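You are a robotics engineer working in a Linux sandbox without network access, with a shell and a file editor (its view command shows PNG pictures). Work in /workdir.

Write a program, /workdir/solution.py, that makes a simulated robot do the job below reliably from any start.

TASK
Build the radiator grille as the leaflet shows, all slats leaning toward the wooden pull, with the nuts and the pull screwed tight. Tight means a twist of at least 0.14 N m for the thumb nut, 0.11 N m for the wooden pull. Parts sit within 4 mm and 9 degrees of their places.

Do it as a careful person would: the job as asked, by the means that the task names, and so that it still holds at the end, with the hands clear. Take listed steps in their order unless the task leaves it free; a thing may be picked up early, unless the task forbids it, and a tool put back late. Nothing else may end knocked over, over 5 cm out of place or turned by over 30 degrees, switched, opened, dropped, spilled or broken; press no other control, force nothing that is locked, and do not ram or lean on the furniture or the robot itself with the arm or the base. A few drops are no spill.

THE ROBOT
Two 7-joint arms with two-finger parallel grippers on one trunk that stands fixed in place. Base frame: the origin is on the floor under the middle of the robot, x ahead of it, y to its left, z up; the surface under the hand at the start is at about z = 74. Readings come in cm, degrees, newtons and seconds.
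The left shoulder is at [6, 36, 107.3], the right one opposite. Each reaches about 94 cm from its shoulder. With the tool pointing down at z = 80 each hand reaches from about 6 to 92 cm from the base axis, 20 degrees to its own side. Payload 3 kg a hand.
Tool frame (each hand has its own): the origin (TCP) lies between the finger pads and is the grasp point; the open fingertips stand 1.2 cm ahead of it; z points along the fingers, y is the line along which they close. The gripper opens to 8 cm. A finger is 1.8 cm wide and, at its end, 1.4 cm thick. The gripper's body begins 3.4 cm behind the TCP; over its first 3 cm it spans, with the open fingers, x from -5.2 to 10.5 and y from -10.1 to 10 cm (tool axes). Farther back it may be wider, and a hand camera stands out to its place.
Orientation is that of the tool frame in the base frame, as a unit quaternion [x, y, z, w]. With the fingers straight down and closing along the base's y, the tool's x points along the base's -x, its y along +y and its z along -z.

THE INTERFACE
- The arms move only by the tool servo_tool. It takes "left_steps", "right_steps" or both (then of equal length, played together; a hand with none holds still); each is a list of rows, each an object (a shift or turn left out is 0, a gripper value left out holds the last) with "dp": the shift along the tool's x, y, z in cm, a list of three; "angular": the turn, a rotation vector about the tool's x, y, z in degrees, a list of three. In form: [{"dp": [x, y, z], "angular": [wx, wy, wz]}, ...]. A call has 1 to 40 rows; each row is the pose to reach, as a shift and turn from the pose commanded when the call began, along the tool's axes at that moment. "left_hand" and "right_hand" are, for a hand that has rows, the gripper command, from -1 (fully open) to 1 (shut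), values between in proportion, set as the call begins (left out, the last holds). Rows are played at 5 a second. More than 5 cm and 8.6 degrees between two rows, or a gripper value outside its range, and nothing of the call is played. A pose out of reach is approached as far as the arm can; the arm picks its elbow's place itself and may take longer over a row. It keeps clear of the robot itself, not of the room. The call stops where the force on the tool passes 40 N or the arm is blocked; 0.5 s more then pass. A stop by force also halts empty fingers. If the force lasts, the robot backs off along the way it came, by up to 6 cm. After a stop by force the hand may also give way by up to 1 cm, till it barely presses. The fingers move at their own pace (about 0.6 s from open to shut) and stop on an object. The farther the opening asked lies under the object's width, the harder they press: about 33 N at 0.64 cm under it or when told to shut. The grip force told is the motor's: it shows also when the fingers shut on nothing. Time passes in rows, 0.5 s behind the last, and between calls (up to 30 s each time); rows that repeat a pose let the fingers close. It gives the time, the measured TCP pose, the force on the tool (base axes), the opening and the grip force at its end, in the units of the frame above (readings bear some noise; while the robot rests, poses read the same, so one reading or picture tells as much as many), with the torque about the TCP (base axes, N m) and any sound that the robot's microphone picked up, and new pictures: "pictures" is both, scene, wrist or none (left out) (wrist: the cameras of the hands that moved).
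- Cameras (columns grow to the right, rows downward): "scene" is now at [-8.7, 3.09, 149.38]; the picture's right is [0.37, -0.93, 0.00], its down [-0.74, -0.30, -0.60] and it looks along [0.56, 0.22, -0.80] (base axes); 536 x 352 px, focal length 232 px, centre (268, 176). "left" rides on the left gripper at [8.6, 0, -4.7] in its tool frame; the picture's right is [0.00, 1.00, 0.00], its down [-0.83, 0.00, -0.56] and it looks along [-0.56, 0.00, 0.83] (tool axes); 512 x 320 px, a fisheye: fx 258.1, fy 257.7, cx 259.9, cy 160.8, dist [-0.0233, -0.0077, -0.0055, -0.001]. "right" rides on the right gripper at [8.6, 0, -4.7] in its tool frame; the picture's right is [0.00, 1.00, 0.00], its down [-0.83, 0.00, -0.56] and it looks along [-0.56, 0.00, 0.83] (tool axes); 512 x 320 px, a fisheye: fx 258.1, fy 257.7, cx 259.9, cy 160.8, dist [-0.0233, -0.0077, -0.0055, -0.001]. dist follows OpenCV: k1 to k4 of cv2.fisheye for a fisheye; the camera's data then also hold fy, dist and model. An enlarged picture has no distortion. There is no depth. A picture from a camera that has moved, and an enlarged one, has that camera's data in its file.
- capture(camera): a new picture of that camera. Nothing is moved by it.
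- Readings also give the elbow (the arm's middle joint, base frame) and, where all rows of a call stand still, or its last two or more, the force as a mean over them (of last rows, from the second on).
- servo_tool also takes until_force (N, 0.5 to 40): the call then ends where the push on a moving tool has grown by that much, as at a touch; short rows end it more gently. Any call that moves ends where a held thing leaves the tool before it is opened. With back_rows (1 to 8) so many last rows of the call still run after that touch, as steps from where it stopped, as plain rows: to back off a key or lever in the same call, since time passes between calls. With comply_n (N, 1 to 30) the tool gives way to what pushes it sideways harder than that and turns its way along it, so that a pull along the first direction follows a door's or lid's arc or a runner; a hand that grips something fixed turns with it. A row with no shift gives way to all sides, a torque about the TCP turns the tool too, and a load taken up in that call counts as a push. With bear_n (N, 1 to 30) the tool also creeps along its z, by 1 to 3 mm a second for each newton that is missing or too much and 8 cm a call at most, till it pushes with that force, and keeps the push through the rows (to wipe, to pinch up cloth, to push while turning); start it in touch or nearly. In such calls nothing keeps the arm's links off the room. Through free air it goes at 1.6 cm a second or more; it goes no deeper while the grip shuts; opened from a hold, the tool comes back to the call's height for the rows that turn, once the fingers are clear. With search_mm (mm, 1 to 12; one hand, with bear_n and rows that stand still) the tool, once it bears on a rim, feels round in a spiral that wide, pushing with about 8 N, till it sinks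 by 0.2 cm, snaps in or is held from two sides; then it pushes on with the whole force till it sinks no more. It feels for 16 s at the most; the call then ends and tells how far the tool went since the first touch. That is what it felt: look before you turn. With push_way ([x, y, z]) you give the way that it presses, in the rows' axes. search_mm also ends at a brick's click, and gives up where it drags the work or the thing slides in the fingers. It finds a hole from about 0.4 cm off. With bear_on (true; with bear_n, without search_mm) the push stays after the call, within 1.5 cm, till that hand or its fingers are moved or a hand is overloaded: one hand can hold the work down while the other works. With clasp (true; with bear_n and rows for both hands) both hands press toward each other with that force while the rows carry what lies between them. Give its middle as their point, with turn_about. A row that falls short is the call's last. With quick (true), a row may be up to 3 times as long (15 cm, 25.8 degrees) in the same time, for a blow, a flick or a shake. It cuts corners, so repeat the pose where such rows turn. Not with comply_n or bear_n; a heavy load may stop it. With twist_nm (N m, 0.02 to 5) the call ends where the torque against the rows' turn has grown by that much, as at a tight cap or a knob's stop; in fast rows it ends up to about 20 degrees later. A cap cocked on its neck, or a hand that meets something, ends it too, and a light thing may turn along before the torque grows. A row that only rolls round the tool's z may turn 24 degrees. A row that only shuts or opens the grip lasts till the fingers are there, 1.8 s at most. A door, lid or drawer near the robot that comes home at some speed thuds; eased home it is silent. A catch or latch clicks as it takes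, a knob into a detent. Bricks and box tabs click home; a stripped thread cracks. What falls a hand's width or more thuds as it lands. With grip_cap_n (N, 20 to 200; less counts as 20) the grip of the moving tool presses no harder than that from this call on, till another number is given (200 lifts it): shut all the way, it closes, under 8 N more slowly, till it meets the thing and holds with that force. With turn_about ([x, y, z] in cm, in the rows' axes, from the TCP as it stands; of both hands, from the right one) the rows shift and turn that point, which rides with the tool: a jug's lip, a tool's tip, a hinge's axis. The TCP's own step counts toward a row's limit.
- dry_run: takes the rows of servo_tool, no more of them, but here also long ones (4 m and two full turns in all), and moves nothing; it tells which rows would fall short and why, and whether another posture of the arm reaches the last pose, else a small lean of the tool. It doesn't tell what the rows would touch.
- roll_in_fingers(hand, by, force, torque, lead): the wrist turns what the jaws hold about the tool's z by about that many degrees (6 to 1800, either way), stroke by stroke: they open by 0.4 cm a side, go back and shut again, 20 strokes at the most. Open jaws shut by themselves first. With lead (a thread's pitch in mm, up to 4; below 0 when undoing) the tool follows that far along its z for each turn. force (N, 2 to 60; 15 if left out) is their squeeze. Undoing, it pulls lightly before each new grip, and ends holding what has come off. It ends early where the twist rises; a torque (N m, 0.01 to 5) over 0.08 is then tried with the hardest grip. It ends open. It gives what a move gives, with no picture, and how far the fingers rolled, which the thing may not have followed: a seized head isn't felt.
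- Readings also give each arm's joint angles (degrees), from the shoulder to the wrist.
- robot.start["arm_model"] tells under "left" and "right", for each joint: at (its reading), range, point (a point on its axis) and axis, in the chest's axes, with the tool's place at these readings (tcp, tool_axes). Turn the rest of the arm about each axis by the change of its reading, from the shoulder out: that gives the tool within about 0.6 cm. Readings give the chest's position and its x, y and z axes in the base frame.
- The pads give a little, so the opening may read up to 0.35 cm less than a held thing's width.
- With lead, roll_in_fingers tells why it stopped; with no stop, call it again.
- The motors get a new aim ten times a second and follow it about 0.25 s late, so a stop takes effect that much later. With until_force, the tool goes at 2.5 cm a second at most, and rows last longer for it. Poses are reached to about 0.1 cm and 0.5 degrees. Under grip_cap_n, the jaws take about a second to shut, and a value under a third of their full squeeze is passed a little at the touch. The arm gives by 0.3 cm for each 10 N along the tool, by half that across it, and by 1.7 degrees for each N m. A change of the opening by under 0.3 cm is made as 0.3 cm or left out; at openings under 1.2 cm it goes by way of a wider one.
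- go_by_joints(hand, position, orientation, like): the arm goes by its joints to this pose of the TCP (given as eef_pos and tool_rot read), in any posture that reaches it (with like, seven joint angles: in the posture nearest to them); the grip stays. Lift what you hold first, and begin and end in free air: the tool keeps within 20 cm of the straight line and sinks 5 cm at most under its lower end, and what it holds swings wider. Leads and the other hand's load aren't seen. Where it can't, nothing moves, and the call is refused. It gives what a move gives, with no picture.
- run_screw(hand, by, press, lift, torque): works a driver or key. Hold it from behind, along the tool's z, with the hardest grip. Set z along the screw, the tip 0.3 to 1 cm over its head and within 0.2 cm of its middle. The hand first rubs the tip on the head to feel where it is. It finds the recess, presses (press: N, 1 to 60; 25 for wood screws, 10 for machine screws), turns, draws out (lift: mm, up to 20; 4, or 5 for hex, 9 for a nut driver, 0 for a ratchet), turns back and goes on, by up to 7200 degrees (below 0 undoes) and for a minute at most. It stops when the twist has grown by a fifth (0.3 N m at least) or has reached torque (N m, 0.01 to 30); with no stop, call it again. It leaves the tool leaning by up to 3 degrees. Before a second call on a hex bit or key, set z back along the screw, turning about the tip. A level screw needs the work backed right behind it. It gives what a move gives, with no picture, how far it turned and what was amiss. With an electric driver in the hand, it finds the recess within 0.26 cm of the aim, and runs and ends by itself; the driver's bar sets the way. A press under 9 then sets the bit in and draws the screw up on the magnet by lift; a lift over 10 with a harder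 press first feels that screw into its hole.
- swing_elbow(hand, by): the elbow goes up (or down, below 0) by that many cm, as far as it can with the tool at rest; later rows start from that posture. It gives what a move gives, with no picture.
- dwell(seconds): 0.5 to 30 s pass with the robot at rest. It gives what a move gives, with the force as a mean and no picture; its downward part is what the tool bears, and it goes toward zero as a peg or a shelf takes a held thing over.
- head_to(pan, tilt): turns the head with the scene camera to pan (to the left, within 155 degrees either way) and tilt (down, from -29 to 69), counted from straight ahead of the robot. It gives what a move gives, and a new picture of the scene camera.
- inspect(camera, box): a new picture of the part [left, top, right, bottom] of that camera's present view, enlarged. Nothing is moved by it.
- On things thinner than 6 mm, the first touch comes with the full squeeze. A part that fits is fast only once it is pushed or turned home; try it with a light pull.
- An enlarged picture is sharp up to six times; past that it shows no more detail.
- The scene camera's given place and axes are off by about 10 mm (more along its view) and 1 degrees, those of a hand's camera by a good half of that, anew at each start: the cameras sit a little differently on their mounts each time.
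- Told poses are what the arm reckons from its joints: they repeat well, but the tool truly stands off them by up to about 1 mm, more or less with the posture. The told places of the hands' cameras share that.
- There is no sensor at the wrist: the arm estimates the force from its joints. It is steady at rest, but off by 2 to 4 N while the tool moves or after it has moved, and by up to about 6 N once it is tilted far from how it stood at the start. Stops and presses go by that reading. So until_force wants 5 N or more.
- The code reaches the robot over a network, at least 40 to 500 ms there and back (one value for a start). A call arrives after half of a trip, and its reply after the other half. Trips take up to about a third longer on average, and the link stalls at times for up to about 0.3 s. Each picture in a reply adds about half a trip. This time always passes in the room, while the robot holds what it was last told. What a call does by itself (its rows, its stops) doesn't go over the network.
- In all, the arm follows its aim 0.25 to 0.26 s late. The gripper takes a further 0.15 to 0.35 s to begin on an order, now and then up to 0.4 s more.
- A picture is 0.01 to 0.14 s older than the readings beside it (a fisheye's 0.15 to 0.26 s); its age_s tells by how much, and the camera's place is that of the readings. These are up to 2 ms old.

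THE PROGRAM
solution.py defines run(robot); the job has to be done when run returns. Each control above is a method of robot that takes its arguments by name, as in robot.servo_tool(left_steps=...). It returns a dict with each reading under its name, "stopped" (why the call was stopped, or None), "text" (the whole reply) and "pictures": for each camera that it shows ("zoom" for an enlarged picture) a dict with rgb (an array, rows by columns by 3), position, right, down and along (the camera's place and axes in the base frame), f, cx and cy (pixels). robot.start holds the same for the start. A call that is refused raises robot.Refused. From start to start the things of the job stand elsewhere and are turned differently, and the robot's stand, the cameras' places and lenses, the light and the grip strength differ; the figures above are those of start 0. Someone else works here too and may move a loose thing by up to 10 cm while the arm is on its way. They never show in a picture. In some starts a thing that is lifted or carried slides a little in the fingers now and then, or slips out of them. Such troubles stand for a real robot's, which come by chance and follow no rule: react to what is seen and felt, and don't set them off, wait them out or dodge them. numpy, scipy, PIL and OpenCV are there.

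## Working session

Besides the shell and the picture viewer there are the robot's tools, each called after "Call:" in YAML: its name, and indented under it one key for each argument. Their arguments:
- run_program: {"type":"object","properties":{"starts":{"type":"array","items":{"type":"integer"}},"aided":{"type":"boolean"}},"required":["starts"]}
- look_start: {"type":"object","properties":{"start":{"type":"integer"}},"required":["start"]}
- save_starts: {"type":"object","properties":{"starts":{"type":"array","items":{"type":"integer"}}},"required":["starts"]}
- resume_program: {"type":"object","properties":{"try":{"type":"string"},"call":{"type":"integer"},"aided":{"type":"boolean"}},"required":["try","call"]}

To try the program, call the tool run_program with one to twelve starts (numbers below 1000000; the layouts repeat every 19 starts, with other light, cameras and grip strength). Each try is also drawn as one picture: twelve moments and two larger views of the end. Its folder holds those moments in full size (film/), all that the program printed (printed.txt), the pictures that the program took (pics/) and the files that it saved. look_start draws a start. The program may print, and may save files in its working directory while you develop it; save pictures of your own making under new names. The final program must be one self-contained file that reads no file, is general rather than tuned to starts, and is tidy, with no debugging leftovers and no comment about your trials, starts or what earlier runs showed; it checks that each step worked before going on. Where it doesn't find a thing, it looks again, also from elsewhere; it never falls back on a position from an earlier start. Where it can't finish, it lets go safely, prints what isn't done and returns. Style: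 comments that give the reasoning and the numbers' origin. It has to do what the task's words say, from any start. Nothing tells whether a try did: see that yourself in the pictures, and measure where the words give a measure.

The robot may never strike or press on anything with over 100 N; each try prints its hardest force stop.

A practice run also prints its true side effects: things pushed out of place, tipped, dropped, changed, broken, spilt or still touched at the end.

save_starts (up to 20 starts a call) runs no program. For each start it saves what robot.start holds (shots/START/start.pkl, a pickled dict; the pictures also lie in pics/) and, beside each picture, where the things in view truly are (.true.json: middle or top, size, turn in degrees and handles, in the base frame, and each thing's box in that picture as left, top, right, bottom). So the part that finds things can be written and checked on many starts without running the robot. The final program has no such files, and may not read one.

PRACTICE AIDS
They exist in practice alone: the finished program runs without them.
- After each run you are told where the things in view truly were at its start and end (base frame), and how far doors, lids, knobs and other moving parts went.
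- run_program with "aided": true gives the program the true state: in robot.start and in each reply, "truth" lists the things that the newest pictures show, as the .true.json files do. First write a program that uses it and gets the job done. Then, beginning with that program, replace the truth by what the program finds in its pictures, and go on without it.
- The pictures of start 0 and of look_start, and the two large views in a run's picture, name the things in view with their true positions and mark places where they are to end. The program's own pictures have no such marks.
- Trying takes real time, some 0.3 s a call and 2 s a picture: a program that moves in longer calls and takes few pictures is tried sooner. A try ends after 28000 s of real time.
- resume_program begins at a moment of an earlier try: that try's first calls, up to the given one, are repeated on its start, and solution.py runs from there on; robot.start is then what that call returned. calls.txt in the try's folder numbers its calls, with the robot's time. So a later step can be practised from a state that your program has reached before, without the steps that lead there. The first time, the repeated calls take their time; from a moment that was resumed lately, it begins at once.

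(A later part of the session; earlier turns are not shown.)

```bash
cd /workdir/dev; ls; wc -l src/*.py; grep -n "def approach" -A60 src/50_skills.py
```

```text
_res.py
_snip.py
base.py
build.py
cal1.py
cal2.py
cal3.py
cal4.py
cal5.py
collect.py
dropper.py
drops.py
dry.py
feas.py
g1.py
good_028.py
good_033.py
h1.py
kin.py
lib.py
loadbench.py
loadfit.py
m1.py
m2.py
mont.py
ortho.py
r
res.py
rs
shapefit.py
src
src_bak1
src_bak2
src_bak3
src_bak4
src_bak5
src_bak6
src_bak7
src_bak8
src_bak9
sub.py
sv.py
svtest.py
t1.py
t2.py
t3.py
t4.py
t5.py
t6.py
t7.py
t8.py
tile.py
truth.py
x1.py
    25 src/00_head.py
   236 src/10_geometry.py
   164 src/15_parts.py
   236 src/20_vision.py
   194 src/25_find.py
   223 src/27_hunt.py
    86 src/30_arm.py
   344 src/35_body.py
   328 src/40_bench.py
   358 src/50_skills.py
   345 src/60_fitter.py
    20 src/90_debug.py
  2559 total
230:    def approach(self, arm, thing, grip):
231-        """Brings the fingers close over a part, and looks from there and on the way where just it lies."""
232-        arm.other.park()
233-        arm.travel(above(thing.pose @ grip.pose).moved(x=2), thing.pose @ grip.pose)
234-        arm.set_opening(grip.opening)
235-        self.sight(thing, arm.look(corners_of([thing], 2)), ON_TABLE, 0.6)
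236-        arm.slide((thing.pose @ grip.pose).moved(z=-2.5))
237-        self.sight(thing, arm.look(), ON_TABLE / 30, 0.3)
238-        self.spoilt.append(thing.pose @ grip.pose)
239-
240-    def sight(self, thing, view, spread, doubt):
241-        if not self.bench.refit([view], thing, spread, doubt):
242-            raise Trouble(f"the {thing.name} isn't where it was seen")
243-
244-    def take(self, arm, thing, grip):
245-        self.approach(arm, thing, grip)
246-        if not arm.reach(thing.pose @ grip.pose):
247-            raise Trouble(f"the fingers met something on the way down to the {thing.name}")
248-        self.grasp(arm, thing, grip)
249-        self.spoilt.pop()
250-        arm.rise()
251-        self.check_load(arm)
252-
253-    def drag(self, arm, thing, grip):
254-        """Presses on a part with the shut fingers, which cling better than the bench, and draws it into the open."""
255-        way = self.bench.way_out(thing)
256-        self.approach(arm, thing, grip)
257-        arm.slide((thing.pose @ grip.pose).shifted(0.7 * Z))
258-        arm.feel((thing.pose @ grip.pose).shifted(-0.5 * Z), TOUCH, 0.15)
259-        arm.servo([arm.aim.shifted(way * share - 0.15 * Z) for share in np.linspace(0, 1, 14)])  # that makes 5 N
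260-        log("  dragged", way, arm.force)  #DBG
261-        thing.pose = thing.pose.shifted(way)
262-        arm.slide(arm.aim.shifted(Z), 0.5)
263-
264-    def grasp(self, arm, thing, grip, leeway=0.15):
265-        arm.set_opening(0)
266-        if not self.holds(arm, grip, leeway):
267-            raise Trouble(f"the fingers shut to {arm.opening} cm, which isn't the {thing.name}'s width")
268-        arm.load, arm.grip, arm.hold = thing, grip, arm.pose.inverse() @ thing.pose
269-
270-    @staticmethod
271-    def holds(arm, grip, leeway=0.15):
272-        return grip.narrowest - 0.45 < arm.opening < grip.width + leeway  # the pads give, so it reads a little less
273-
274-    def check_load(self, arm):
275-        if not self.holds(arm, arm.grip):
276-            raise Trouble(f"the fingers stand at {arm.opening} cm: the {arm.load.name} isn't held as it was")
277-
278-    def look_at_load(self, arm, grille=False):
279-        """Sees how the part sits in the fingers; with the grille in the same picture, the camera's errors cancel."""
280-        view, thing = arm.look(), arm.load
281-        self.check_load(arm)
282-        before, held = self.bench.frame.pose, arm.hold  #DBG
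283-        share, = fit([view], [Group([thing], ON_EDGE, arm.pose)]) if arm.grip in GRIPS["slat"] else [0]
284-        if share < 0.62:
285-            share = best_fit([view], thing, [arm.pose @ slide @ arm.hold for slide in SLIDES], IN_HAND, [], arm.pose)
286-        if share < MATCH:
287-            raise Trouble(f"the {thing.name} has shifted in the fingers")
288-        arm.hold = arm.pose.inverse() @ thing.pose
289-        shares = fit([view], [self.bench.grille()], self.bench.things, reaches=ROUGH) if grille else [1]
290-        log("  load", share, shares[0], "frame moved", (self.bench.frame.pose.p - before.p)[:2], self.bench.frame.pose.yaw - before.yaw, "slid", arm.hold.p - held.p, np.degrees(Rotation.from_matrix(arm.hold.R @ held.R.T).as_rotvec()))  #DBG
```

```bash
cd /workdir/dev; grep -n "def over_studs" -A90 src/60_fitter.py
```

```text
155:    def over_studs(self, arm, seat):
156-        """Lowers a rail or a strip over its two studs."""
157-        frame, bar, tip = self.bench.frame, arm.load, stud_tip(arm.load.name, seat)
158-        missed, aside, ahead = np.ones(2, bool), np.zeros(2), 0.0
159-        for along, across in NUDGES:
160-            if missed.all():
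161-                ahead = along
162-            elif along:  # with one end on, the other can be off only across
163-                continue
164-            aside[missed] = across
165-            nudge = flat(ahead, aside.mean(), 0, heading((2 * STUD_X, aside[0] - aside[1])))
166-            goal = frame.pose @ seat @ nudge @ arm.hold.inverse()
167-            arm.slide(goal.shifted((tip + 0.6) * Z))
168-            arm.feel(goal.shifted((tip - JUST_ON[bar.name]) * Z), TOUCH, 0.2)
169-            # An end that misses its stud tips the bar in the fingers with too little force to be felt, and
170-            # farther down the other end would jam. So there is a look when it is just on.
171-            self.look_at_load(arm)
172-            ends = bar.pose.at([(STUD_X, 0, 0), (-STUD_X, 0, 0)])[:, 2] - TABLE - STUD_TOP
173-            log("  ends", ends, arm.force)  #DBG
174-            missed = ends > -0.5 * JUST_ON[bar.name]
175-            if not missed.any():
176-                break
177-            arm.slide(arm.aim.shifted(3 * Z), 1.0)
178-            self.look_at_load(arm, grille=True)
179-        else:
180-            raise Trouble(f"the {bar.name} doesn't go onto its studs")
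181-        for _ in range(4):
182-            arm.feel(goal.shifted(-0.3 * Z), PRESS, 0.3)
183-            log("  short", arm.pose.p[2] - goal.p[2], arm.force)  #DBG
184-            if arm.pose.p[2] - goal.p[2] < 0.3:
185-                break
186-            # It rubs. Shrinking circles leave the frame with its studs in the middle of the holes.
187-            self.spiral(arm, np.linspace(0.25, 0.05, 16))
188-        return 0.0
189-
190-    def press_far_end(self, seat):
191-        """A strip is held near one end, and the other may stay hanging on its stud. Returns the arm that pressed."""
192-        spot = self.bench.frame.pose @ seat @ from_above(12, STRIP_HEIGHT + TIP)
193-        goals = [spot.turned(Z, yaw) for yaw in range(0, 360, 90)]
194-        _, arm, goal = least((arm.plan([above(goal), goal], arm.joints)[1] + arm.call_out, arm, goal)
195-                             for arm, goal in product(self.body.arms, goals))
196-        arm.other.park()
197-        arm.travel(above(goal), goal)
198-        arm.slide(goal.moved(z=-1.5), opening=0)
199-        arm.feel(goal.moved(z=0.3), 10, 0.3)
200-        log("  pressed", arm.side, arm.pose.p[2] - goal.p[2], arm.force)  #DBG
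201-        return arm
202-
203-    def onto_thread(self, arm, seat):
204-        """Sets a nut or the pull on its stud. Returns how far above its seat it is then."""
205-        name = arm.load.name
206-        tip = stud_tip(name, seat)
207-        goal = self.bench.frame.pose @ seat.shifted((tip - ONTO_THREAD) * Z) @ arm.hold.inverse()
208-        arm.slide(goal.shifted(1.3 * Z))
209-        enough = 0.08  # heights are known to about a millimetre, so in doubt it feels round for the hole once
210-        for reach in 0.2, 0.3, 0.4, 0.5:
211-            arm.feel(goal.shifted(-0.5 * Z), TOUCH, 0.15)
212-            short = arm.pose.p[2] - goal.p[2]
213-            log("  short", short, arm.force)  #DBG
214-            if short < -0.3 and name == "nut":  # its two faces look alike, but the thread takes from one alone
215-                arm.grip = NUT_OVER
216-                self.hand_over(arm)
217-                raise Trouble("the nut slid down its stud and had to be turned over")
218-            if short < enough:
219-                return tip - ONTO_THREAD
220-            enough = max(enough, ONTO_THREAD / 2, short - 0.27)  # if it has slid in the fingers, a drop tells the hole
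221-            self.spiral(arm, np.r_[np.linspace(0.08, reach, 16), np.linspace(reach, 0.05, 8)], press=0.15)
222-        raise Trouble(f"the {name} doesn't go onto its stud")
223-
224-    @staticmethod
225-    def spiral(arm, radii, press=0.0):
226-        """Circles about the tool's axis, 8 rows a round. The arm gives 0.15 cm for a press of 5 N."""
227-        middle, angles = arm.aim, np.arange(len(radii)) * np.pi / 4
228-        arm.servo([*(middle.moved(r * np.cos(a), r * np.sin(a), press) for r, a in zip(radii, angles)), middle])
229-
230-    def confirm(self, arm, thing, seat):
231-        """Looks whether a part that has been let go is in its seat."""
232-        arm.slide(above(arm.aim).moved(x=2))
233-        thing.pose = self.bench.frame.pose @ seat
234-        views = [arm.look(corners_of([thing], 7) if thing.name in TORQUES else None)]
235-        # The height of a bar's ends shows only from the side, a slat's from the side that it leans away from.
236-        # A second view also settles any doubt about a nut or the pull.
237-        if thing.name in BARS or not self.sits(views, thing, seat):
238-            yaw = self.bench.frame.pose.yaw if thing.name == "slat" else wrap(self.bench.frame.pose.yaw + 90, 180)
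239-            arm.travel(arm.viewpoint(thing.pose.p, 22, yaw, 0))
240-            if not self.sits([*views, arm.look()], thing, seat):
241-                raise Trouble(f"the {thing.name} doesn't sit in its place")
242-
243-    def sits(self, views, thing, seat):
244-        """Whether the views show a part within the 4 mm and, by a margin, the 9 degrees that are allowed."""
245-        bench = self.bench
```

```bash
cd /workdir/dev; cat src/35_body.py
```

```text
# ----------------------------------------------------------------------------------------------
# Moving the arms and taking pictures
# ----------------------------------------------------------------------------------------------

class Trouble(Exception):
    """A step didn't work out; the message says what was seen or felt."""


class Refusal(Trouble):
    """The robot wouldn't carry out a call, and nothing has moved."""


SETBACKS = (Trouble, ValueError, cv2.error)  # numpy and OpenCV raise where a picture leaves nothing to work on

TIP = 1.2          # the fingertips stand this far ahead of the TCP
PALM = 3.4         # the gripper's body begins this far behind it
CARRY = 88.0       # at this height of the TCP, hand and load pass well over everything on the bench
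TOUCH = 7.0        # N; the force reading is off by up to 4 N while the tool moves
BENCH_TOP = TABLE + STUD_TOP  # nothing of the kit stands higher
# The head, and the columns that carry the arms.
TRUNK = Balls([(-14, 0, 150), (-14, 0, 125), *((6, y, z) for y in (-36, 36) for z in (80, 94, 107))],
              [17, 15, 9, 9, 9, 9, 9, 9])


class Room:
    """What stands round the bench. Till the bench's edges have been seen, the room is taken to be tight."""

    def __init__(self):
        self.left, self.front = 59.0, 25.0
        self.leaflets = []

    def gaps(self, centres, radii):
        # A wall runs along the bench's left edge; short of the bench, a window frame stands 8 cm out of it.
        x, y = centres[..., 0], centres[..., 1]
        gaps = np.minimum(self.left - y, np.hypot((x - self.front + 20).clip(0), (self.left - 8 - y).clip(0)))
        for leaflet in self.leaflets:
            gaps = np.minimum(gaps, leaflet.distance(centres))
        return gaps - radii


def above(pose):
    """The pose drawn back along the tool's z to the carrying height."""
    return pose.moved(z=(CARRY - pose.p[2]) / pose.R[2, 2])


def hand_shape(opening):
    """What the hand hides from its own camera."""
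    shape = Shape()
    shape.block((-3.2, 3.2), (-10, 10), (-9, -PALM))
    for side in (-1, 1):
        sections = ((TIP + 0.05, -0.05, 1.5), (-0.9, -0.05, 1.9), (-PALM, 0.6, 2.9))
        shape.solid([(x, side * (opening / 2 + y), z) for z, *ys in sections for y in ys for x in (-1.05, 1.05)])
    return shape


class Arm:
    def __init__(self, body, side):
        self.body, self.side = body, side
        self.sign = 1 if side == "left" else -1
        self.chain = Chain(body.robot.start, side)
        self.mount = Mount(0.7, 0.7)  # the description gives a good half of 10 mm and 1 degree
        self.note(body.robot.start)
        self.aim = self.pose          # the pose last commanded, from which servo rows count
        self.told_camera = self.pose.inverse() @ View(body.robot.start["pictures"][side], self.mount).told
        self.load = self.grip = None  # the thing in the fingers, and how it was taken
        self.hold = Pose()            # its pose in the tool's axes, as last seen
        # High up before its own shoulder, the arm is out of the way of the other arm and the head's camera.
        self.home = Pose((48, 36 * self.sign, 124), DOWN)
        postures = self.chain.postures(self.home)
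        self.at_home = self.balls(postures[np.abs(postures[:, [0, 2, 4, 6]]).sum(1).argmin()])

    def note(self, reply):
        readings = {key[len(self.side) + 1:]: value for key, value in reply.items() if key.startswith(self.side)}
        self.pose = Pose(readings["eef_pos"], Rotation.from_quat(readings["tool_rot"]).as_matrix())
        self.joints = np.array(readings["joint angles"], float)
        self.opening, self.force = readings["grip_width"], np.array(readings["contact_force"])

    @property
    def other(self):
        return self.body.right if self is self.body.left else self.body.left

    @property
    def parked(self):
        return self.aim.apart(self.home)[0] <= 1

    @property
    def call_out(self):
        """The effort of bringing this arm in, so that a hand that is already at the work is preferred."""
        return 3.0 * self.parked

    def cover(self, joints):
        """For rows of joint angles, the centres and radii of balls that cover the arm and its load."""
        p, R, centres = self.chain.forward(joints)
        if self.load is None:
            return centres, Chain.RADII
        line = self.hold.at(self.load.shape.along(np.linspace(-0.5, 0.5, 9)))
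        return np.concatenate([centres, p[:, None] + line @ R.transpose(0, 2, 1)], 1), np.r_[Chain.RADII, [2] * 9]

    def balls(self, joints=None):
        (centres,), radii = self.cover((self.joints if joints is None else joints)[None])
        return Balls(centres, radii)

    def gaps(self, joints, travelling=False):
        """For rows of joint angles, the least distance from the arm and its load to anything else."""
        centres, radii = self.cover(joints)
        centres, radii = centres[:, 2:], radii[2:]  # the shoulder's two balls stay where they are
        hand = Chain.ARM.stop - 2
        other = self.other.balls() if travelling else self.other.at_home
        gaps = np.minimum(self.body.room.gaps(centres, radii), other.gaps(centres, radii))
        gaps[:, 2:] = np.minimum(gaps[:, 2:], TRUNK.gaps(centres[:, 2:], radii[2:]))
        # Down at the work, the hand's own way is checked part by part (Bench.clearance).
        high = slice(None if travelling else hand)
        gaps[:, high] = np.minimum(gaps[:, high], (centres[..., 2] - radii - BENCH_TOP)[:, high])
        return gaps[:, high].min(1) if travelling else np.minimum(gaps[:, high].min(1), gaps[:, hand:].min(1) + 3)

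    def plan(self, poses, start=None):
        """The best posture for the first of some poses that the tool is to pass on straight lines, and its cost."""
        later, later_costs = None, None
        for pose in reversed(poses):
            joints = self.chain.postures(pose)
            if not len(joints):
                return None, np.inf
            # Near a joint's end the servo swings the elbow about on its own, so ends are shunned;
            # an upright elbow and a plain wrist keep the arm out of the cameras' way.
            gaps = self.gaps(joints)
            costs = (((20 - self.chain.margins(joints)).clip(0) / 8) ** 2).sum(1) + ((6 - gaps).clip(0) / 2) ** 2
            costs += (joints[:, 2] / 60) ** 2 + (joints[:, 4] / 90) ** 2 + np.where(gaps < 0.5, np.inf, 0)
            if later is not None:
                costs += (later_costs + ((joints[:, None] - later) ** 2).sum(2) / 40 ** 2).min(1)
            later, later_costs = joints, costs
        costs = costs / len(poses) + (0 if start is None else np.linalg.norm(joints - start, axis=1) / 150)
        return joints[costs.argmin()], costs.min()

    def route(self, goal):
        """The postures to pass on the way to the goal posture: go_by_joints turns all joints evenly."""
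        def leg_gaps(a, b):
            path = a[:, None] + np.linspace(0, 1, 16)[:, None] * (b - a)[:, None]
            gaps = self.gaps(path.reshape(-1, 7), travelling=True).reshape(len(path), -1)
            # go_by_joints itself wants the tool within 20 cm of the straight line and sinking 5 cm at most.
            p = self.chain.forward(path.reshape(-1, 7))[0].reshape(len(path), -1, 3)
            swing = np.linalg.norm(p - np.linspace(p[:, 0], p[:, -1], 16, axis=1), axis=2).max(1)
            sink = np.minimum(p[:, 0, 2], p[:, -1, 2]) - p[:, :, 2].min(1)
            return np.where((swing < 17) & (sink < 4), gaps.min(1), -np.inf)

        start, goal = self.joints[None], goal[None]
        wanted = min(2.0, self.gaps(np.vstack([start, goal]), travelling=True).min() - 0.3)
        if leg_gaps(start, goal)[0] >= wanted:
            return []
        random = np.random.default_rng(0)
        for scatter in (10, 20, 35):
            vias = start + (goal - start) * random.uniform(0.2, 0.8, (150, 1)) + random.normal(0, scatter, (150, 7))
            vias = vias[self.chain.margins(vias).min(1) > 5]
            vias = vias[np.minimum(leg_gaps(np.repeat(start, len(vias), 0), vias), leg_gaps(vias, goal)) >= wanted]
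            if len(vias):
                lengths = np.linalg.norm(vias - start, axis=1) + np.linalg.norm(vias - goal, axis=1)
                return [vias[lengths.argmin()]]
        raise Trouble(f"the {self.side} arm finds no free way")

    def travel(self, pose, *then):
        """Goes by the joints to a pose in free air, in a posture that also suits the poses that follow."""
        self.rise()
        goal, cost = self.plan([pose, *then], self.joints)
        if cost == np.inf:
            raise Trouble(f"the {self.side} hand can't reach {pose.p.round()}")
        vias = self.route(goal)
        self.body.trace(self.side, "travel", pose.p, "cost", cost, np.array([*vias, goal]).round())  #DBG
        for via in vias:
            self.go(via)
        self.go(goal, pose)

    def go(self, joints, pose=None, halvings=2):
        """One leg of a route. If the robot finds no way, the leg is halved; a short piece can go by the servo."""
        if pose is None:
            (p,), (R,), _ = self.chain.forward(joints[None])
            pose = Pose(p, R)
        try:
            reply = self.body.call("go_by_joints", hand=self.side, position=pose.p.tolist(), like=joints.tolist(),
                                   orientation=Rotation.from_matrix(pose.R).as_quat().tolist())
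        except Refusal:
            log("   refused", halvings, self.joints, joints)  #DBG
            if not halvings:
                return self.slide(pose)
            self.go((self.joints + joints) / 2, None, halvings - 1)
            return self.go(joints, pose, halvings - 1)
        self.aim = self.pose if reply["stopped"] else pose
        if reply["stopped"]:
            raise Trouble(reply["stopped"])

    def servo(self, poses, opening=None, **options):
        """Plays poses as servo rows. Returns why the call was stopped, or None."""
        steps = [self.aim.step_to(pose) for pose in poses]
        options[self.side + "_steps"] = [{"dp": s[:3].tolist(), "angular": np.degrees(s[3:]).tolist()} for s in steps]
        if opening is not None:
            options[self.side + "_hand"] = float(1 - opening / 4)
        start, way = self.aim, steps[-1][:3]
        reply = self.body.call("servo_tool", **options)
        fell_short = "approached as far" in reply["text"]
        self.aim = self.pose if reply["stopped"] or fell_short else poses[-1]
        if "on the row's line" in reply["text"]:  # after a touch, the robot's own aim stays on the line it was given
            self.aim = start.stepped(steps[-1] * (start.local(self.pose.p) @ way) / (way @ way + 1e-9))
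        self.body.trace("   servo", len(poses), self.pose.p, "err", self.pose.p - poses[-1].p, np.degrees(poses[-1].step_to(self.pose)[3:]), "F", self.force, "w", self.opening, reply[self.side + "_gripper_force"])  #DBG
        return reply["stopped"] or ("out of reach" if fell_short else None)

    def line(self, goal, pace):
        """Rows along a straight line that start and end gently, with at most pace cm or 6 degrees between two."""
        distance, angle = self.aim.apart(goal)
        count = int(np.clip(np.ceil(np.pi / 2 * max(distance / pace, angle / 6)), 2, 38))
        step = self.aim.step_to(goal)
        return [self.aim.stepped(step * (1 - np.cos(np.pi * (k + 1) / count)) / 2) for k in range(count)]

    def slide(self, goal, pace=3.0, **options):
        """A straight move through what should be free air."""
        stopped = self.servo(self.line(goal, pace), **options)
        if stopped:
            raise Trouble(stopped)

    def feel(self, goal, force, pace=0.4):
        """A slow straight move that ends at a touch. Returns how many cm short of the goal it ended."""
        self.servo(self.line(goal, pace), until_force=force)
        return self.pose.apart(goal)[0]

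    def reach(self, goal):
        """Goes in close between things, and tells whether it got there. A touch counts when it comes twice."""
        return any(self.feel(goal, TOUCH) < 0.3 for _ in range(2))

    def roll(self, degrees, advance=0.0, **options):
        """Turns the tool about its z by under half a turn, at the 24 degrees a row that a pure roll may take."""
        count = int(abs(degrees) / 23.5) + 1
        shares = np.arange(1, count + 1) / count
        stopped = self.servo([self.aim.turned(Z, degrees * s).moved(z=advance * s) for s in shares], **options)
        self.body.trace("   roll", round(degrees), self.joints)  #DBG
        if stopped:
            raise Trouble(stopped)
        # Stroke by stroke, the servo may work the elbow sideways.
        if self.body.room.gaps(self.balls().centres[Chain.ELBOW], Chain.RADII[Chain.ELBOW]).min() < 1:
            raise Trouble(f"the {self.side} elbow has come close to the wall")

    def roll_to(self, goal):
        """Rolls back to a pose on the tool's axis, against the way of tightening even after more than half a turn."""
        between = self.aim.inverse() @ goal
        degrees = wrap(between.yaw + 90) - 90
        parts = int(abs(degrees) / 178) + 1
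        for _ in range(parts):
            self.roll(degrees / parts, between.p[2] / parts)

    def set_opening(self, opening):
        """A stop by force halts the fingers too, so then they are told once more."""
        stopped = self.servo([self.aim], opening) and self.servo([self.aim], opening)
        if stopped:
            raise Trouble(stopped)

    def rise(self):
        """Back out to where the arm may travel."""
        if self.aim.p[2] < CARRY - 2.5:
            self.slide(above(self.aim))

    def park(self):
        if not self.parked:
            self.travel(self.home)

    def viewpoint(self, target, distance, yaw, pitch):
        """A pose from which the camera looks at a point, as near the wished yaw and pitch as the arm reaches."""
        camera = self.told_camera @ self.mount.pose
        choices = []
        for more_yaw, more_pitch in product((0, -20, 20, -45, 45), (0, -15, 15, -30)):
            R = turn(Z, yaw + more_yaw) @ turn(Y, pitch + more_pitch) @ DOWN
            pose = Pose(target - R @ camera.at((0, 0, distance)), R)
            pose.p[2] = max(pose.p[2], CARRY)
            choices.append((self.plan([pose])[1] + (abs(more_yaw) + abs(more_pitch)) / 15, pose))
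            if choices[-1][0] < 1.5:
                break
        return least(choices)[1]

    def look(self, points=None):
        """A picture from the hand's camera; with points, enlarged round them."""
        self.body.settle()
        hands = [Thing("hand", hand_shape(arm.opening), arm.pose) for arm in self.body.arms]
        balls = self.other.balls()
        forearm = Balls(balls.centres[Chain.ARM], balls.radii[Chain.ARM])
        return self.body.picture(self.side, self.mount, [*hands, forearm], points)


class Body:
    """The robot as a whole. Every reply brings both arms' readings up to date."""

    def __init__(self, robot):
        self.robot, self.room = robot, Room()
        self.arms = self.left, self.right = Arm(self, "left"), Arm(self, "right")
        self.mount = Mount(1.2, 1.2)  # the head's camera is off by about 10 mm and 1 degree
        self.whole = {name: View(picture, Mount(0, 0)) for name, picture in robot.start["pictures"].items()}
        self.still = True

    def trace(self, *a):  #DBG
        with open("trace.txt", "a") as f: print(round(getattr(self, "clock", 0)), *a, file=f)  #DBG
    def call(self, name, **arguments):
        self.calls = getattr(self, "calls", 0) + 1  #DBG
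        try:
            reply = getattr(self.robot, name)(**arguments)
        except self.robot.Refused as refusal:
            raise Refusal(f"{name} was refused: {refusal}") from None
        for arm in self.arms:
            arm.note(reply)
            if "commanded pose is now the measured" in reply["text"]:
                arm.aim = arm.pose
            if arm.load is not None:
                arm.load.pose = arm.pose @ arm.hold
        self.still = name == "dwell"
        notes = [l for l in reply["text"].splitlines() if not l.startswith(("left_", "right_", "clock", "chest", "head", "stops so", "left joints", "right joints"))]  #DBG
        self.clock = reply["clock"]  #DBG
        if notes: log("   [%s %.0fs]" % (name, reply["clock"]), " | ".join(notes)[:230])  #DBG
        if "left the tool" in (reply["stopped"] or ""):
            raise Trouble("a part has slipped out of the fingers")
        return reply

    def settle(self):
        """A move returns while the arm still creeps by half a millimetre, and pictures are a quarter second old."""
        if not self.still:
            self.call("dwell", seconds=0.5)

    def picture(self, camera, mount, blockers, points):
        self.calls = getattr(self, "calls", 0) + 1  #DBG
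        if points is None:
            return View(self.robot.capture(camera=camera)["pictures"][camera], mount, blockers)
        whole = self.whole[camera]
        if camera != "scene":
            arm = getattr(self, camera)
            whole.told = arm.pose @ arm.told_camera
        whole.mount = mount
        size = np.array(whole.rgb.shape[1::-1])
        pixels = whole.project(np.asarray(points, float)).clip(0, size)
        half = np.maximum(np.ptp(pixels, axis=0) / 2 + 2, size / 12)  # sharp up to six times
        middle = (pixels.min(0) + pixels.max(0)) / 2
        box = np.r_[(middle - half).clip(0, size), (middle + half).clip(0, size)].round().astype(int)
        return View(self.robot.inspect(camera=camera, box=box.tolist())["pictures"]["zoom"], mount, blockers)

    def aim_head(self, pan, tilt):
        self.whole["scene"] = View(self.call("head_to", pan=pan, tilt=tilt)["pictures"]["scene"], self.mount)

    def look(self, points):
        """An enlarged picture of some points from the head's camera."""
        self.settle()
        return self.picture("scene", self.mount, [arm.balls() for arm in self.arms], points)
```

```bash
cd /workdir/dev; sed -n 1,155p src/60_fitter.py; sed -n 243,345p src/60_fitter.py
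```

```text
# ----------------------------------------------------------------------------------------------
# Building the grille
# ----------------------------------------------------------------------------------------------

TORQUES = {"nut": 0.2, "pull": 0.17}  # N m: what the task asks for, and 0.06 for the error of the reading
ONTO_THREAD = 0.42                    # a nut or the pull slips this far onto its stud before the thread takes
STROKE = 170                          # degrees that the hand turns before it takes a new grip
TRIES = 10                            # mishaps in a row before giving up
PRESS = 15.0                          # N that take a bar down over studs that rub
# How far a bar is lowered over its studs before it is looked at. A rail, 3 cm thick, jams if it tips by 4 degrees.
JUST_ON = {"rail": 0.8, "strip": 1.3}
# Where the end of a bar that missed its stud is tried next, along and across: by most of a hole's play at a time.
NUDGES = [(0, 0), (0, 0.15), (0, -0.15), (0.15, 0), (-0.15, 0), (0, 0.3), (0, -0.3)]


def stud_tip(name, seat):
    """How far a part's stud stands out of its seat."""
    return (PULL_STUD_TOP if name == "pull" else STUD_TOP) - seat.p[2]


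class Fitter(Handler):
    def __init__(self, robot):
        super().__init__(robot)
        self.slack = []  # (thing, seat) for what sits on its stud but isn't tight yet

    def free_seats(self, name):
        frame = self.bench.frame
        taken = [frame.pose.local(thing.pose.p)[:2] for thing in self.bench.fitted if thing.name == name]
        return [seat for seat in SEATS[name] if all(np.linalg.norm(seat.p[:2] - spot) > 1 for spot in taken)]

    def next_seats(self):
        """The kind of part whose turn it is and the seats that it may go to, or nothing when all are in."""
        for name in SEATS:
            seats = self.free_seats(name)
            if seats:
                return name, seats[:1] if name == "slat" else seats
        return ()

    def build(self):
        self.find_the_work()
        mishaps = 0
        while self.slack or self.next_seats():
            try:
                if mishaps:
                    self.recover()
                if self.slack:
                    self.tighten()
                elif self.next_seats():
                    self.fit_part(*self.next_seats())
                mishaps = 0
                if sum(t.name in ("slat",) for t in self.bench.fitted) in (0, 5, 11): dump(self, "s%d.pkl" % self.body.calls)  #DBG
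            except SETBACKS as trouble:
                mishaps += 1
                if not isinstance(trouble, Trouble): import traceback; log("CRASH", traceback.format_exc())  #DBG
                log("TROUBLE", self.body.clock, trouble); dump(self, "t%d.pkl" % self.body.calls); [arm.look() for arm in self.body.arms if arm.aim.p[2] < 110]  #DBG
                if mishaps == TRIES:
                    raise
                print(f"Looking again, as {trouble}.")

    def find_the_work(self):
        for pan, tilt in (14, 50), (0, 45), (30, 50):
            try:
                return self.bench.get_bearings(pan, tilt)
            except SETBACKS as trouble:
                if not isinstance(trouble, Trouble): import traceback; log("CRASH", traceback.format_exc())  #DBG
                print(f"Looking from elsewhere, as {trouble}.")
        raise Trouble("the work can't be made out")

    def free_hands(self):
        """Opens an empty hand and draws it back; sets down what a hand still holds."""
        for arm in sorted(self.body.arms, key=lambda arm: arm.load is not None):
            if arm.load is not None and arm.opening > 0.25:
                self.set_down(arm)
            elif not arm.parked:
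                arm.load = None
                if arm.opening > 0.25:
                    arm.set_opening(min(arm.opening + 0.8, 8))
                arm.slide(arm.aim.moved(z=-3))
            arm.park()

    def recover(self):
        """Frees the hands and looks where things are. The part may have got into its place after all."""
        bench, thing = self.bench, self.piece
        self.free_hands()
        if self.slack:
            self.count_out()
        views, found = bench.survey(thing), thing.pose
        name, seats = self.next_seats()
        for seat, same in product(seats, SYMMETRY[name]) if thing.name == name and views else ():
            place, lying = bench.frame.pose @ seat, found @ same
            thread = stud_tip(name, seat) - ONTO_THREAD if name in TORQUES else 0.0
            height = place.local(lying.p)[2].clip(0, thread)
            if np.less(place.moved(z=height).apart(lying), (0.8, 20)).all():
                # What is well down on its thread mustn't be lifted, whatever the closer check makes of it.
                if self.sits(views, thing, seat.shifted(height * Z)) or height < thread / 2 and thing in bench.loose:
                    log("counted in", name, height)  #DBG
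                    thing.pose = place  # how many turns it has left isn't known, so none is made without feeling
                    return self.count_in(thing, seat)
                thing.pose = found

    def count_in(self, thing, seat):
        self.bench.forget(thing)
        self.bench.fitted.append(thing)
        if thing.name in TORQUES:
            self.slack.append((thing, seat))

    def count_out(self):
        thing, _ = self.slack.pop()
        self.bench.fitted.remove(thing)
        self.bench.loose.append(thing)

    def fit_part(self, name, seats):
        arm, seat = self.fetch(name, seats)
        thing, frame = arm.load, self.bench.frame
        arm.travel(above(frame.pose @ seat @ arm.grip.pose), frame.pose @ seat @ arm.grip.pose)
        self.look_at_load(arm, grille=True)
        put = self.into_slots if name == "slat" else self.onto_thread if name in TORQUES else self.over_studs
        height = put(arm, seat)
        self.let_go(arm)
        if name == "strip":
            arm = self.press_far_end(seat)
        self.confirm(arm, thing, seat.shifted(height * Z))
        self.count_in(thing, seat)

    def into_slots(self, arm, seat):
        """Slides a slat in along its lean, and lifts it by as much as the fingers need to open."""
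        bench, slat = self.bench, arm.load
        # If it stops a little short twice over, it has more likely slid in the fingers; the look afterwards tells.
        for allowed in 0.35, 1.0, 1.0:
            goal = bench.frame.pose @ seat @ arm.hold.inverse()
            arm.slide(goal.moved(z=-3.8))
            short = self.bear(arm, goal)
            log("  short", short)  #DBG
            if 0.2 < short < 1.2:  # the frame's lips leave its ends 0.17 cm of play, and one may stand on a lip
                arm.servo([arm.aim.moved(x, 0, 0.1) for x in 0.4 * np.sin(np.arange(1, 13) * np.pi / 6)])
                short = self.bear(arm, goal)
                log("  shaken", short)  #DBG
            if short < allowed:
                poses = [goal.moved(z=-max(short, 0.1) - lift) for lift in np.linspace(0, 0.6, 7)]
                roomy = (pose for pose in poses if bench.clearance(pose, arm.grip.opening, [slat]) > 0.3)
                arm.slide(next(roomy, poses[-1]))
                return 0.0
            arm.slide(goal.moved(z=-6))
            self.look_at_load(arm, grille=True)
        raise Trouble(f"the slat stays {short:.1f} cm short of its place")

    @staticmethod
    def bear(arm, goal):
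        """Advances along the tool's z to a touch, or a little past the goal. Returns how far short of that it is."""
        arm.feel(goal.moved(z=0.25), TOUCH, 0.3)
        return -goal.local(arm.pose.p)[2]

    def over_studs(self, arm, seat):
    def sits(self, views, thing, seat):
        """Whether the views show a part within the 4 mm and, by a margin, the 9 degrees that are allowed."""
        bench = self.bench
        thing.pose = bench.frame.pose @ seat
        fit(views, [bench.grille(thing)], bench.things, reaches=ROUGH)
        place = bench.frame.pose @ seat
        share, = fit(views, [Group([thing], FREE / 10)], bench.others(thing))
        if share < 0.85 and len(views) > 1:  # it may have stuck on its way in, at one end or both
            stuck = [place.moved(z=up).turned(Y, tilt * up) for up in (0.5, 1.0, 2.0) for tilt in (0, -3, 3)]
            share = best_fit(views, thing, [thing.pose, *stuck], FREE / 5, bench.others(thing))
        offsets = place.local(thing.spine) - thing.shape.spine
        if thing.name in TORQUES:  # a stud keeps it more nearly centred than the pictures tell, and it can't be too low
            offsets = np.c_[offsets[:, :2] / 2, offsets[:, 2].clip(0)]
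        off = np.linalg.norm(offsets, axis=1).max()
        log("  confirm", len(views), share, bench.frame.pose.local(thing.pose.p) - seat.p, place.apart(thing.pose)[1], "off", off)  #DBG
        if share < (MATCH if len(views) > 1 else 0.85) or off > 0.38 or place.apart(thing.pose)[1] > 8:
            return False
        thing.pose = place
        return True

    def plan_strokes(self, arm, goal, opening):
        """The tool's pose in the middle of the widest stroke that there is room for, and that stroke's angle."""
        joints, cost = arm.plan([above(goal), goal])
        if cost == np.inf:
            raise Trouble(f"the {arm.side} hand can't reach {goal.p.round()}")
        # The servo shares a roll among the joints, which swings the elbow by about 0.08 cm a degree.
        elbow_room = self.body.room.gaps(arm.balls(joints).centres[Chain.ELBOW], Chain.RADII[Chain.ELBOW]).min()
        widest = np.clip(2 * (elbow_room - 2) / 0.08, 60, STROKE) // 10
        # Turns that leave the last joint 40 degrees short of its ends, the middle of its range first.
        turns = arm.chain.roll_sense * (arm.chain.limits[6].mean() - joints[6]) + np.arange(-120, 121, 10)
        low_things = self.bench.others(*self.body.room.leaflets)
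        free = np.array([self.bench.clearance(goal.turned(Z, angle), opening, low_things) > 0.3 for angle in turns])
        for steps in range(int(widest), 2, -1):
            for first in sorted(range(len(turns) - steps), key=lambda k: abs(2 * k + steps - len(turns))):
                middle = goal.turned(Z, turns[first] + 5 * steps)
                if free[first:first + steps + 1].all() and arm.plan([above(middle), middle])[1] < np.inf:
                    return middle, 10.0 * steps
        raise Trouble("there is no room to turn the hand")

    def tighten(self):
        """Spins a nut or the pull down in long strokes, and has the robot feel its way through the last turn."""
        (thing, seat), = self.slack
        frame, (grip,) = self.bench.frame, GRIPS[thing.name]
        ways = [(*self.easiest(arm, thing, frame.pose @ seat, grip), arm) for arm in self.body.arms]
        _, place, arm = least((effort + arm.call_out, place, arm) for effort, place, arm in ways)
        # The pads are long enough for the whole way down, so every stroke starts at the same height.
        goal = (place @ grip.pose).shifted(0.1 * Z)
        middle, stroke = self.plan_strokes(arm, goal, grip.opening + 0.5)
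        arm.other.park()
        arm.travel(above(middle), middle)
        arm.set_opening(grip.opening)
        arm.slide(middle.moved(z=-3))
        if not arm.reach(middle):
            raise Trouble(f"the fingers met something on the way down to the {thing.name}")
        start, pitch = middle.turned(Z, -stroke / 2), THREAD_MM / 10
        turns = (frame.pose.local(thing.pose.p)[2] - seat.p[2]) / pitch
        log("  turns", turns, "stroke", stroke, self.body.clock)  #DBG
        for _ in range(int((min(turns, 6) - 1) * 360 / stroke)):
            arm.roll_to(start)
            arm.set_opening(0)
            if arm.opening < grip.width / 2:
                raise Trouble(f"the fingers shut to {arm.opening} cm: the {thing.name} isn't on its stud")
            arm.roll(stroke, pitch * stroke / 360)
            thing.pose = thing.pose.moved(z=-pitch * stroke / 360)
            arm.set_opening(grip.opening)
        for _ in range(int(8 * 360 / stroke)):
            arm.roll_to(start)
            arm.slide(start)
            reply = self.body.call("roll_in_fingers", hand=arm.side, by=stroke, force=15,
                                   torque=TORQUES[thing.name], lead=THREAD_MM)
            arm.aim = arm.pose
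            self.body.trace("   rolled", arm.pose.p, arm.joints, reply["stopped"])  #DBG
            if "rose to the torque" in reply["text"]:
                break
            if reply["stopped"]:
                raise Trouble(reply["stopped"])
        else:  # then it isn't on the thread, and is taken off again
            self.count_out()
            thing.pose = arm.pose @ grip.pose.inverse()
            self.grasp(arm, thing, grip)
            raise Trouble(f"the {thing.name} doesn't get tight")
        arm.grip = grip
        self.let_go(arm)
        self.confirm(arm, thing, seat)
        self.slack.clear()

    def undone(self):
        counts = {name: len(self.free_seats(name)) for name in SEATS}
        return [*(f"tightening the {thing.name}" for thing, _ in self.slack),
                *(f"fitting {count} x {name}" for name, count in counts.items() if count)]


def run(robot):
    fitter = Fitter(robot)
    try:
        fitter.build()
    except SETBACKS as trouble:
        print(f"Giving up, as {trouble}. Not done: {', '.join(fitter.undone())}.")
    else:
        print("The grille is built; the nuts and the pull are tight.")
    with suppress(*SETBACKS):
        fitter.free_hands()
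    print("clock", fitter.body.clock, "calls", fitter.body.calls)  #DBG
```

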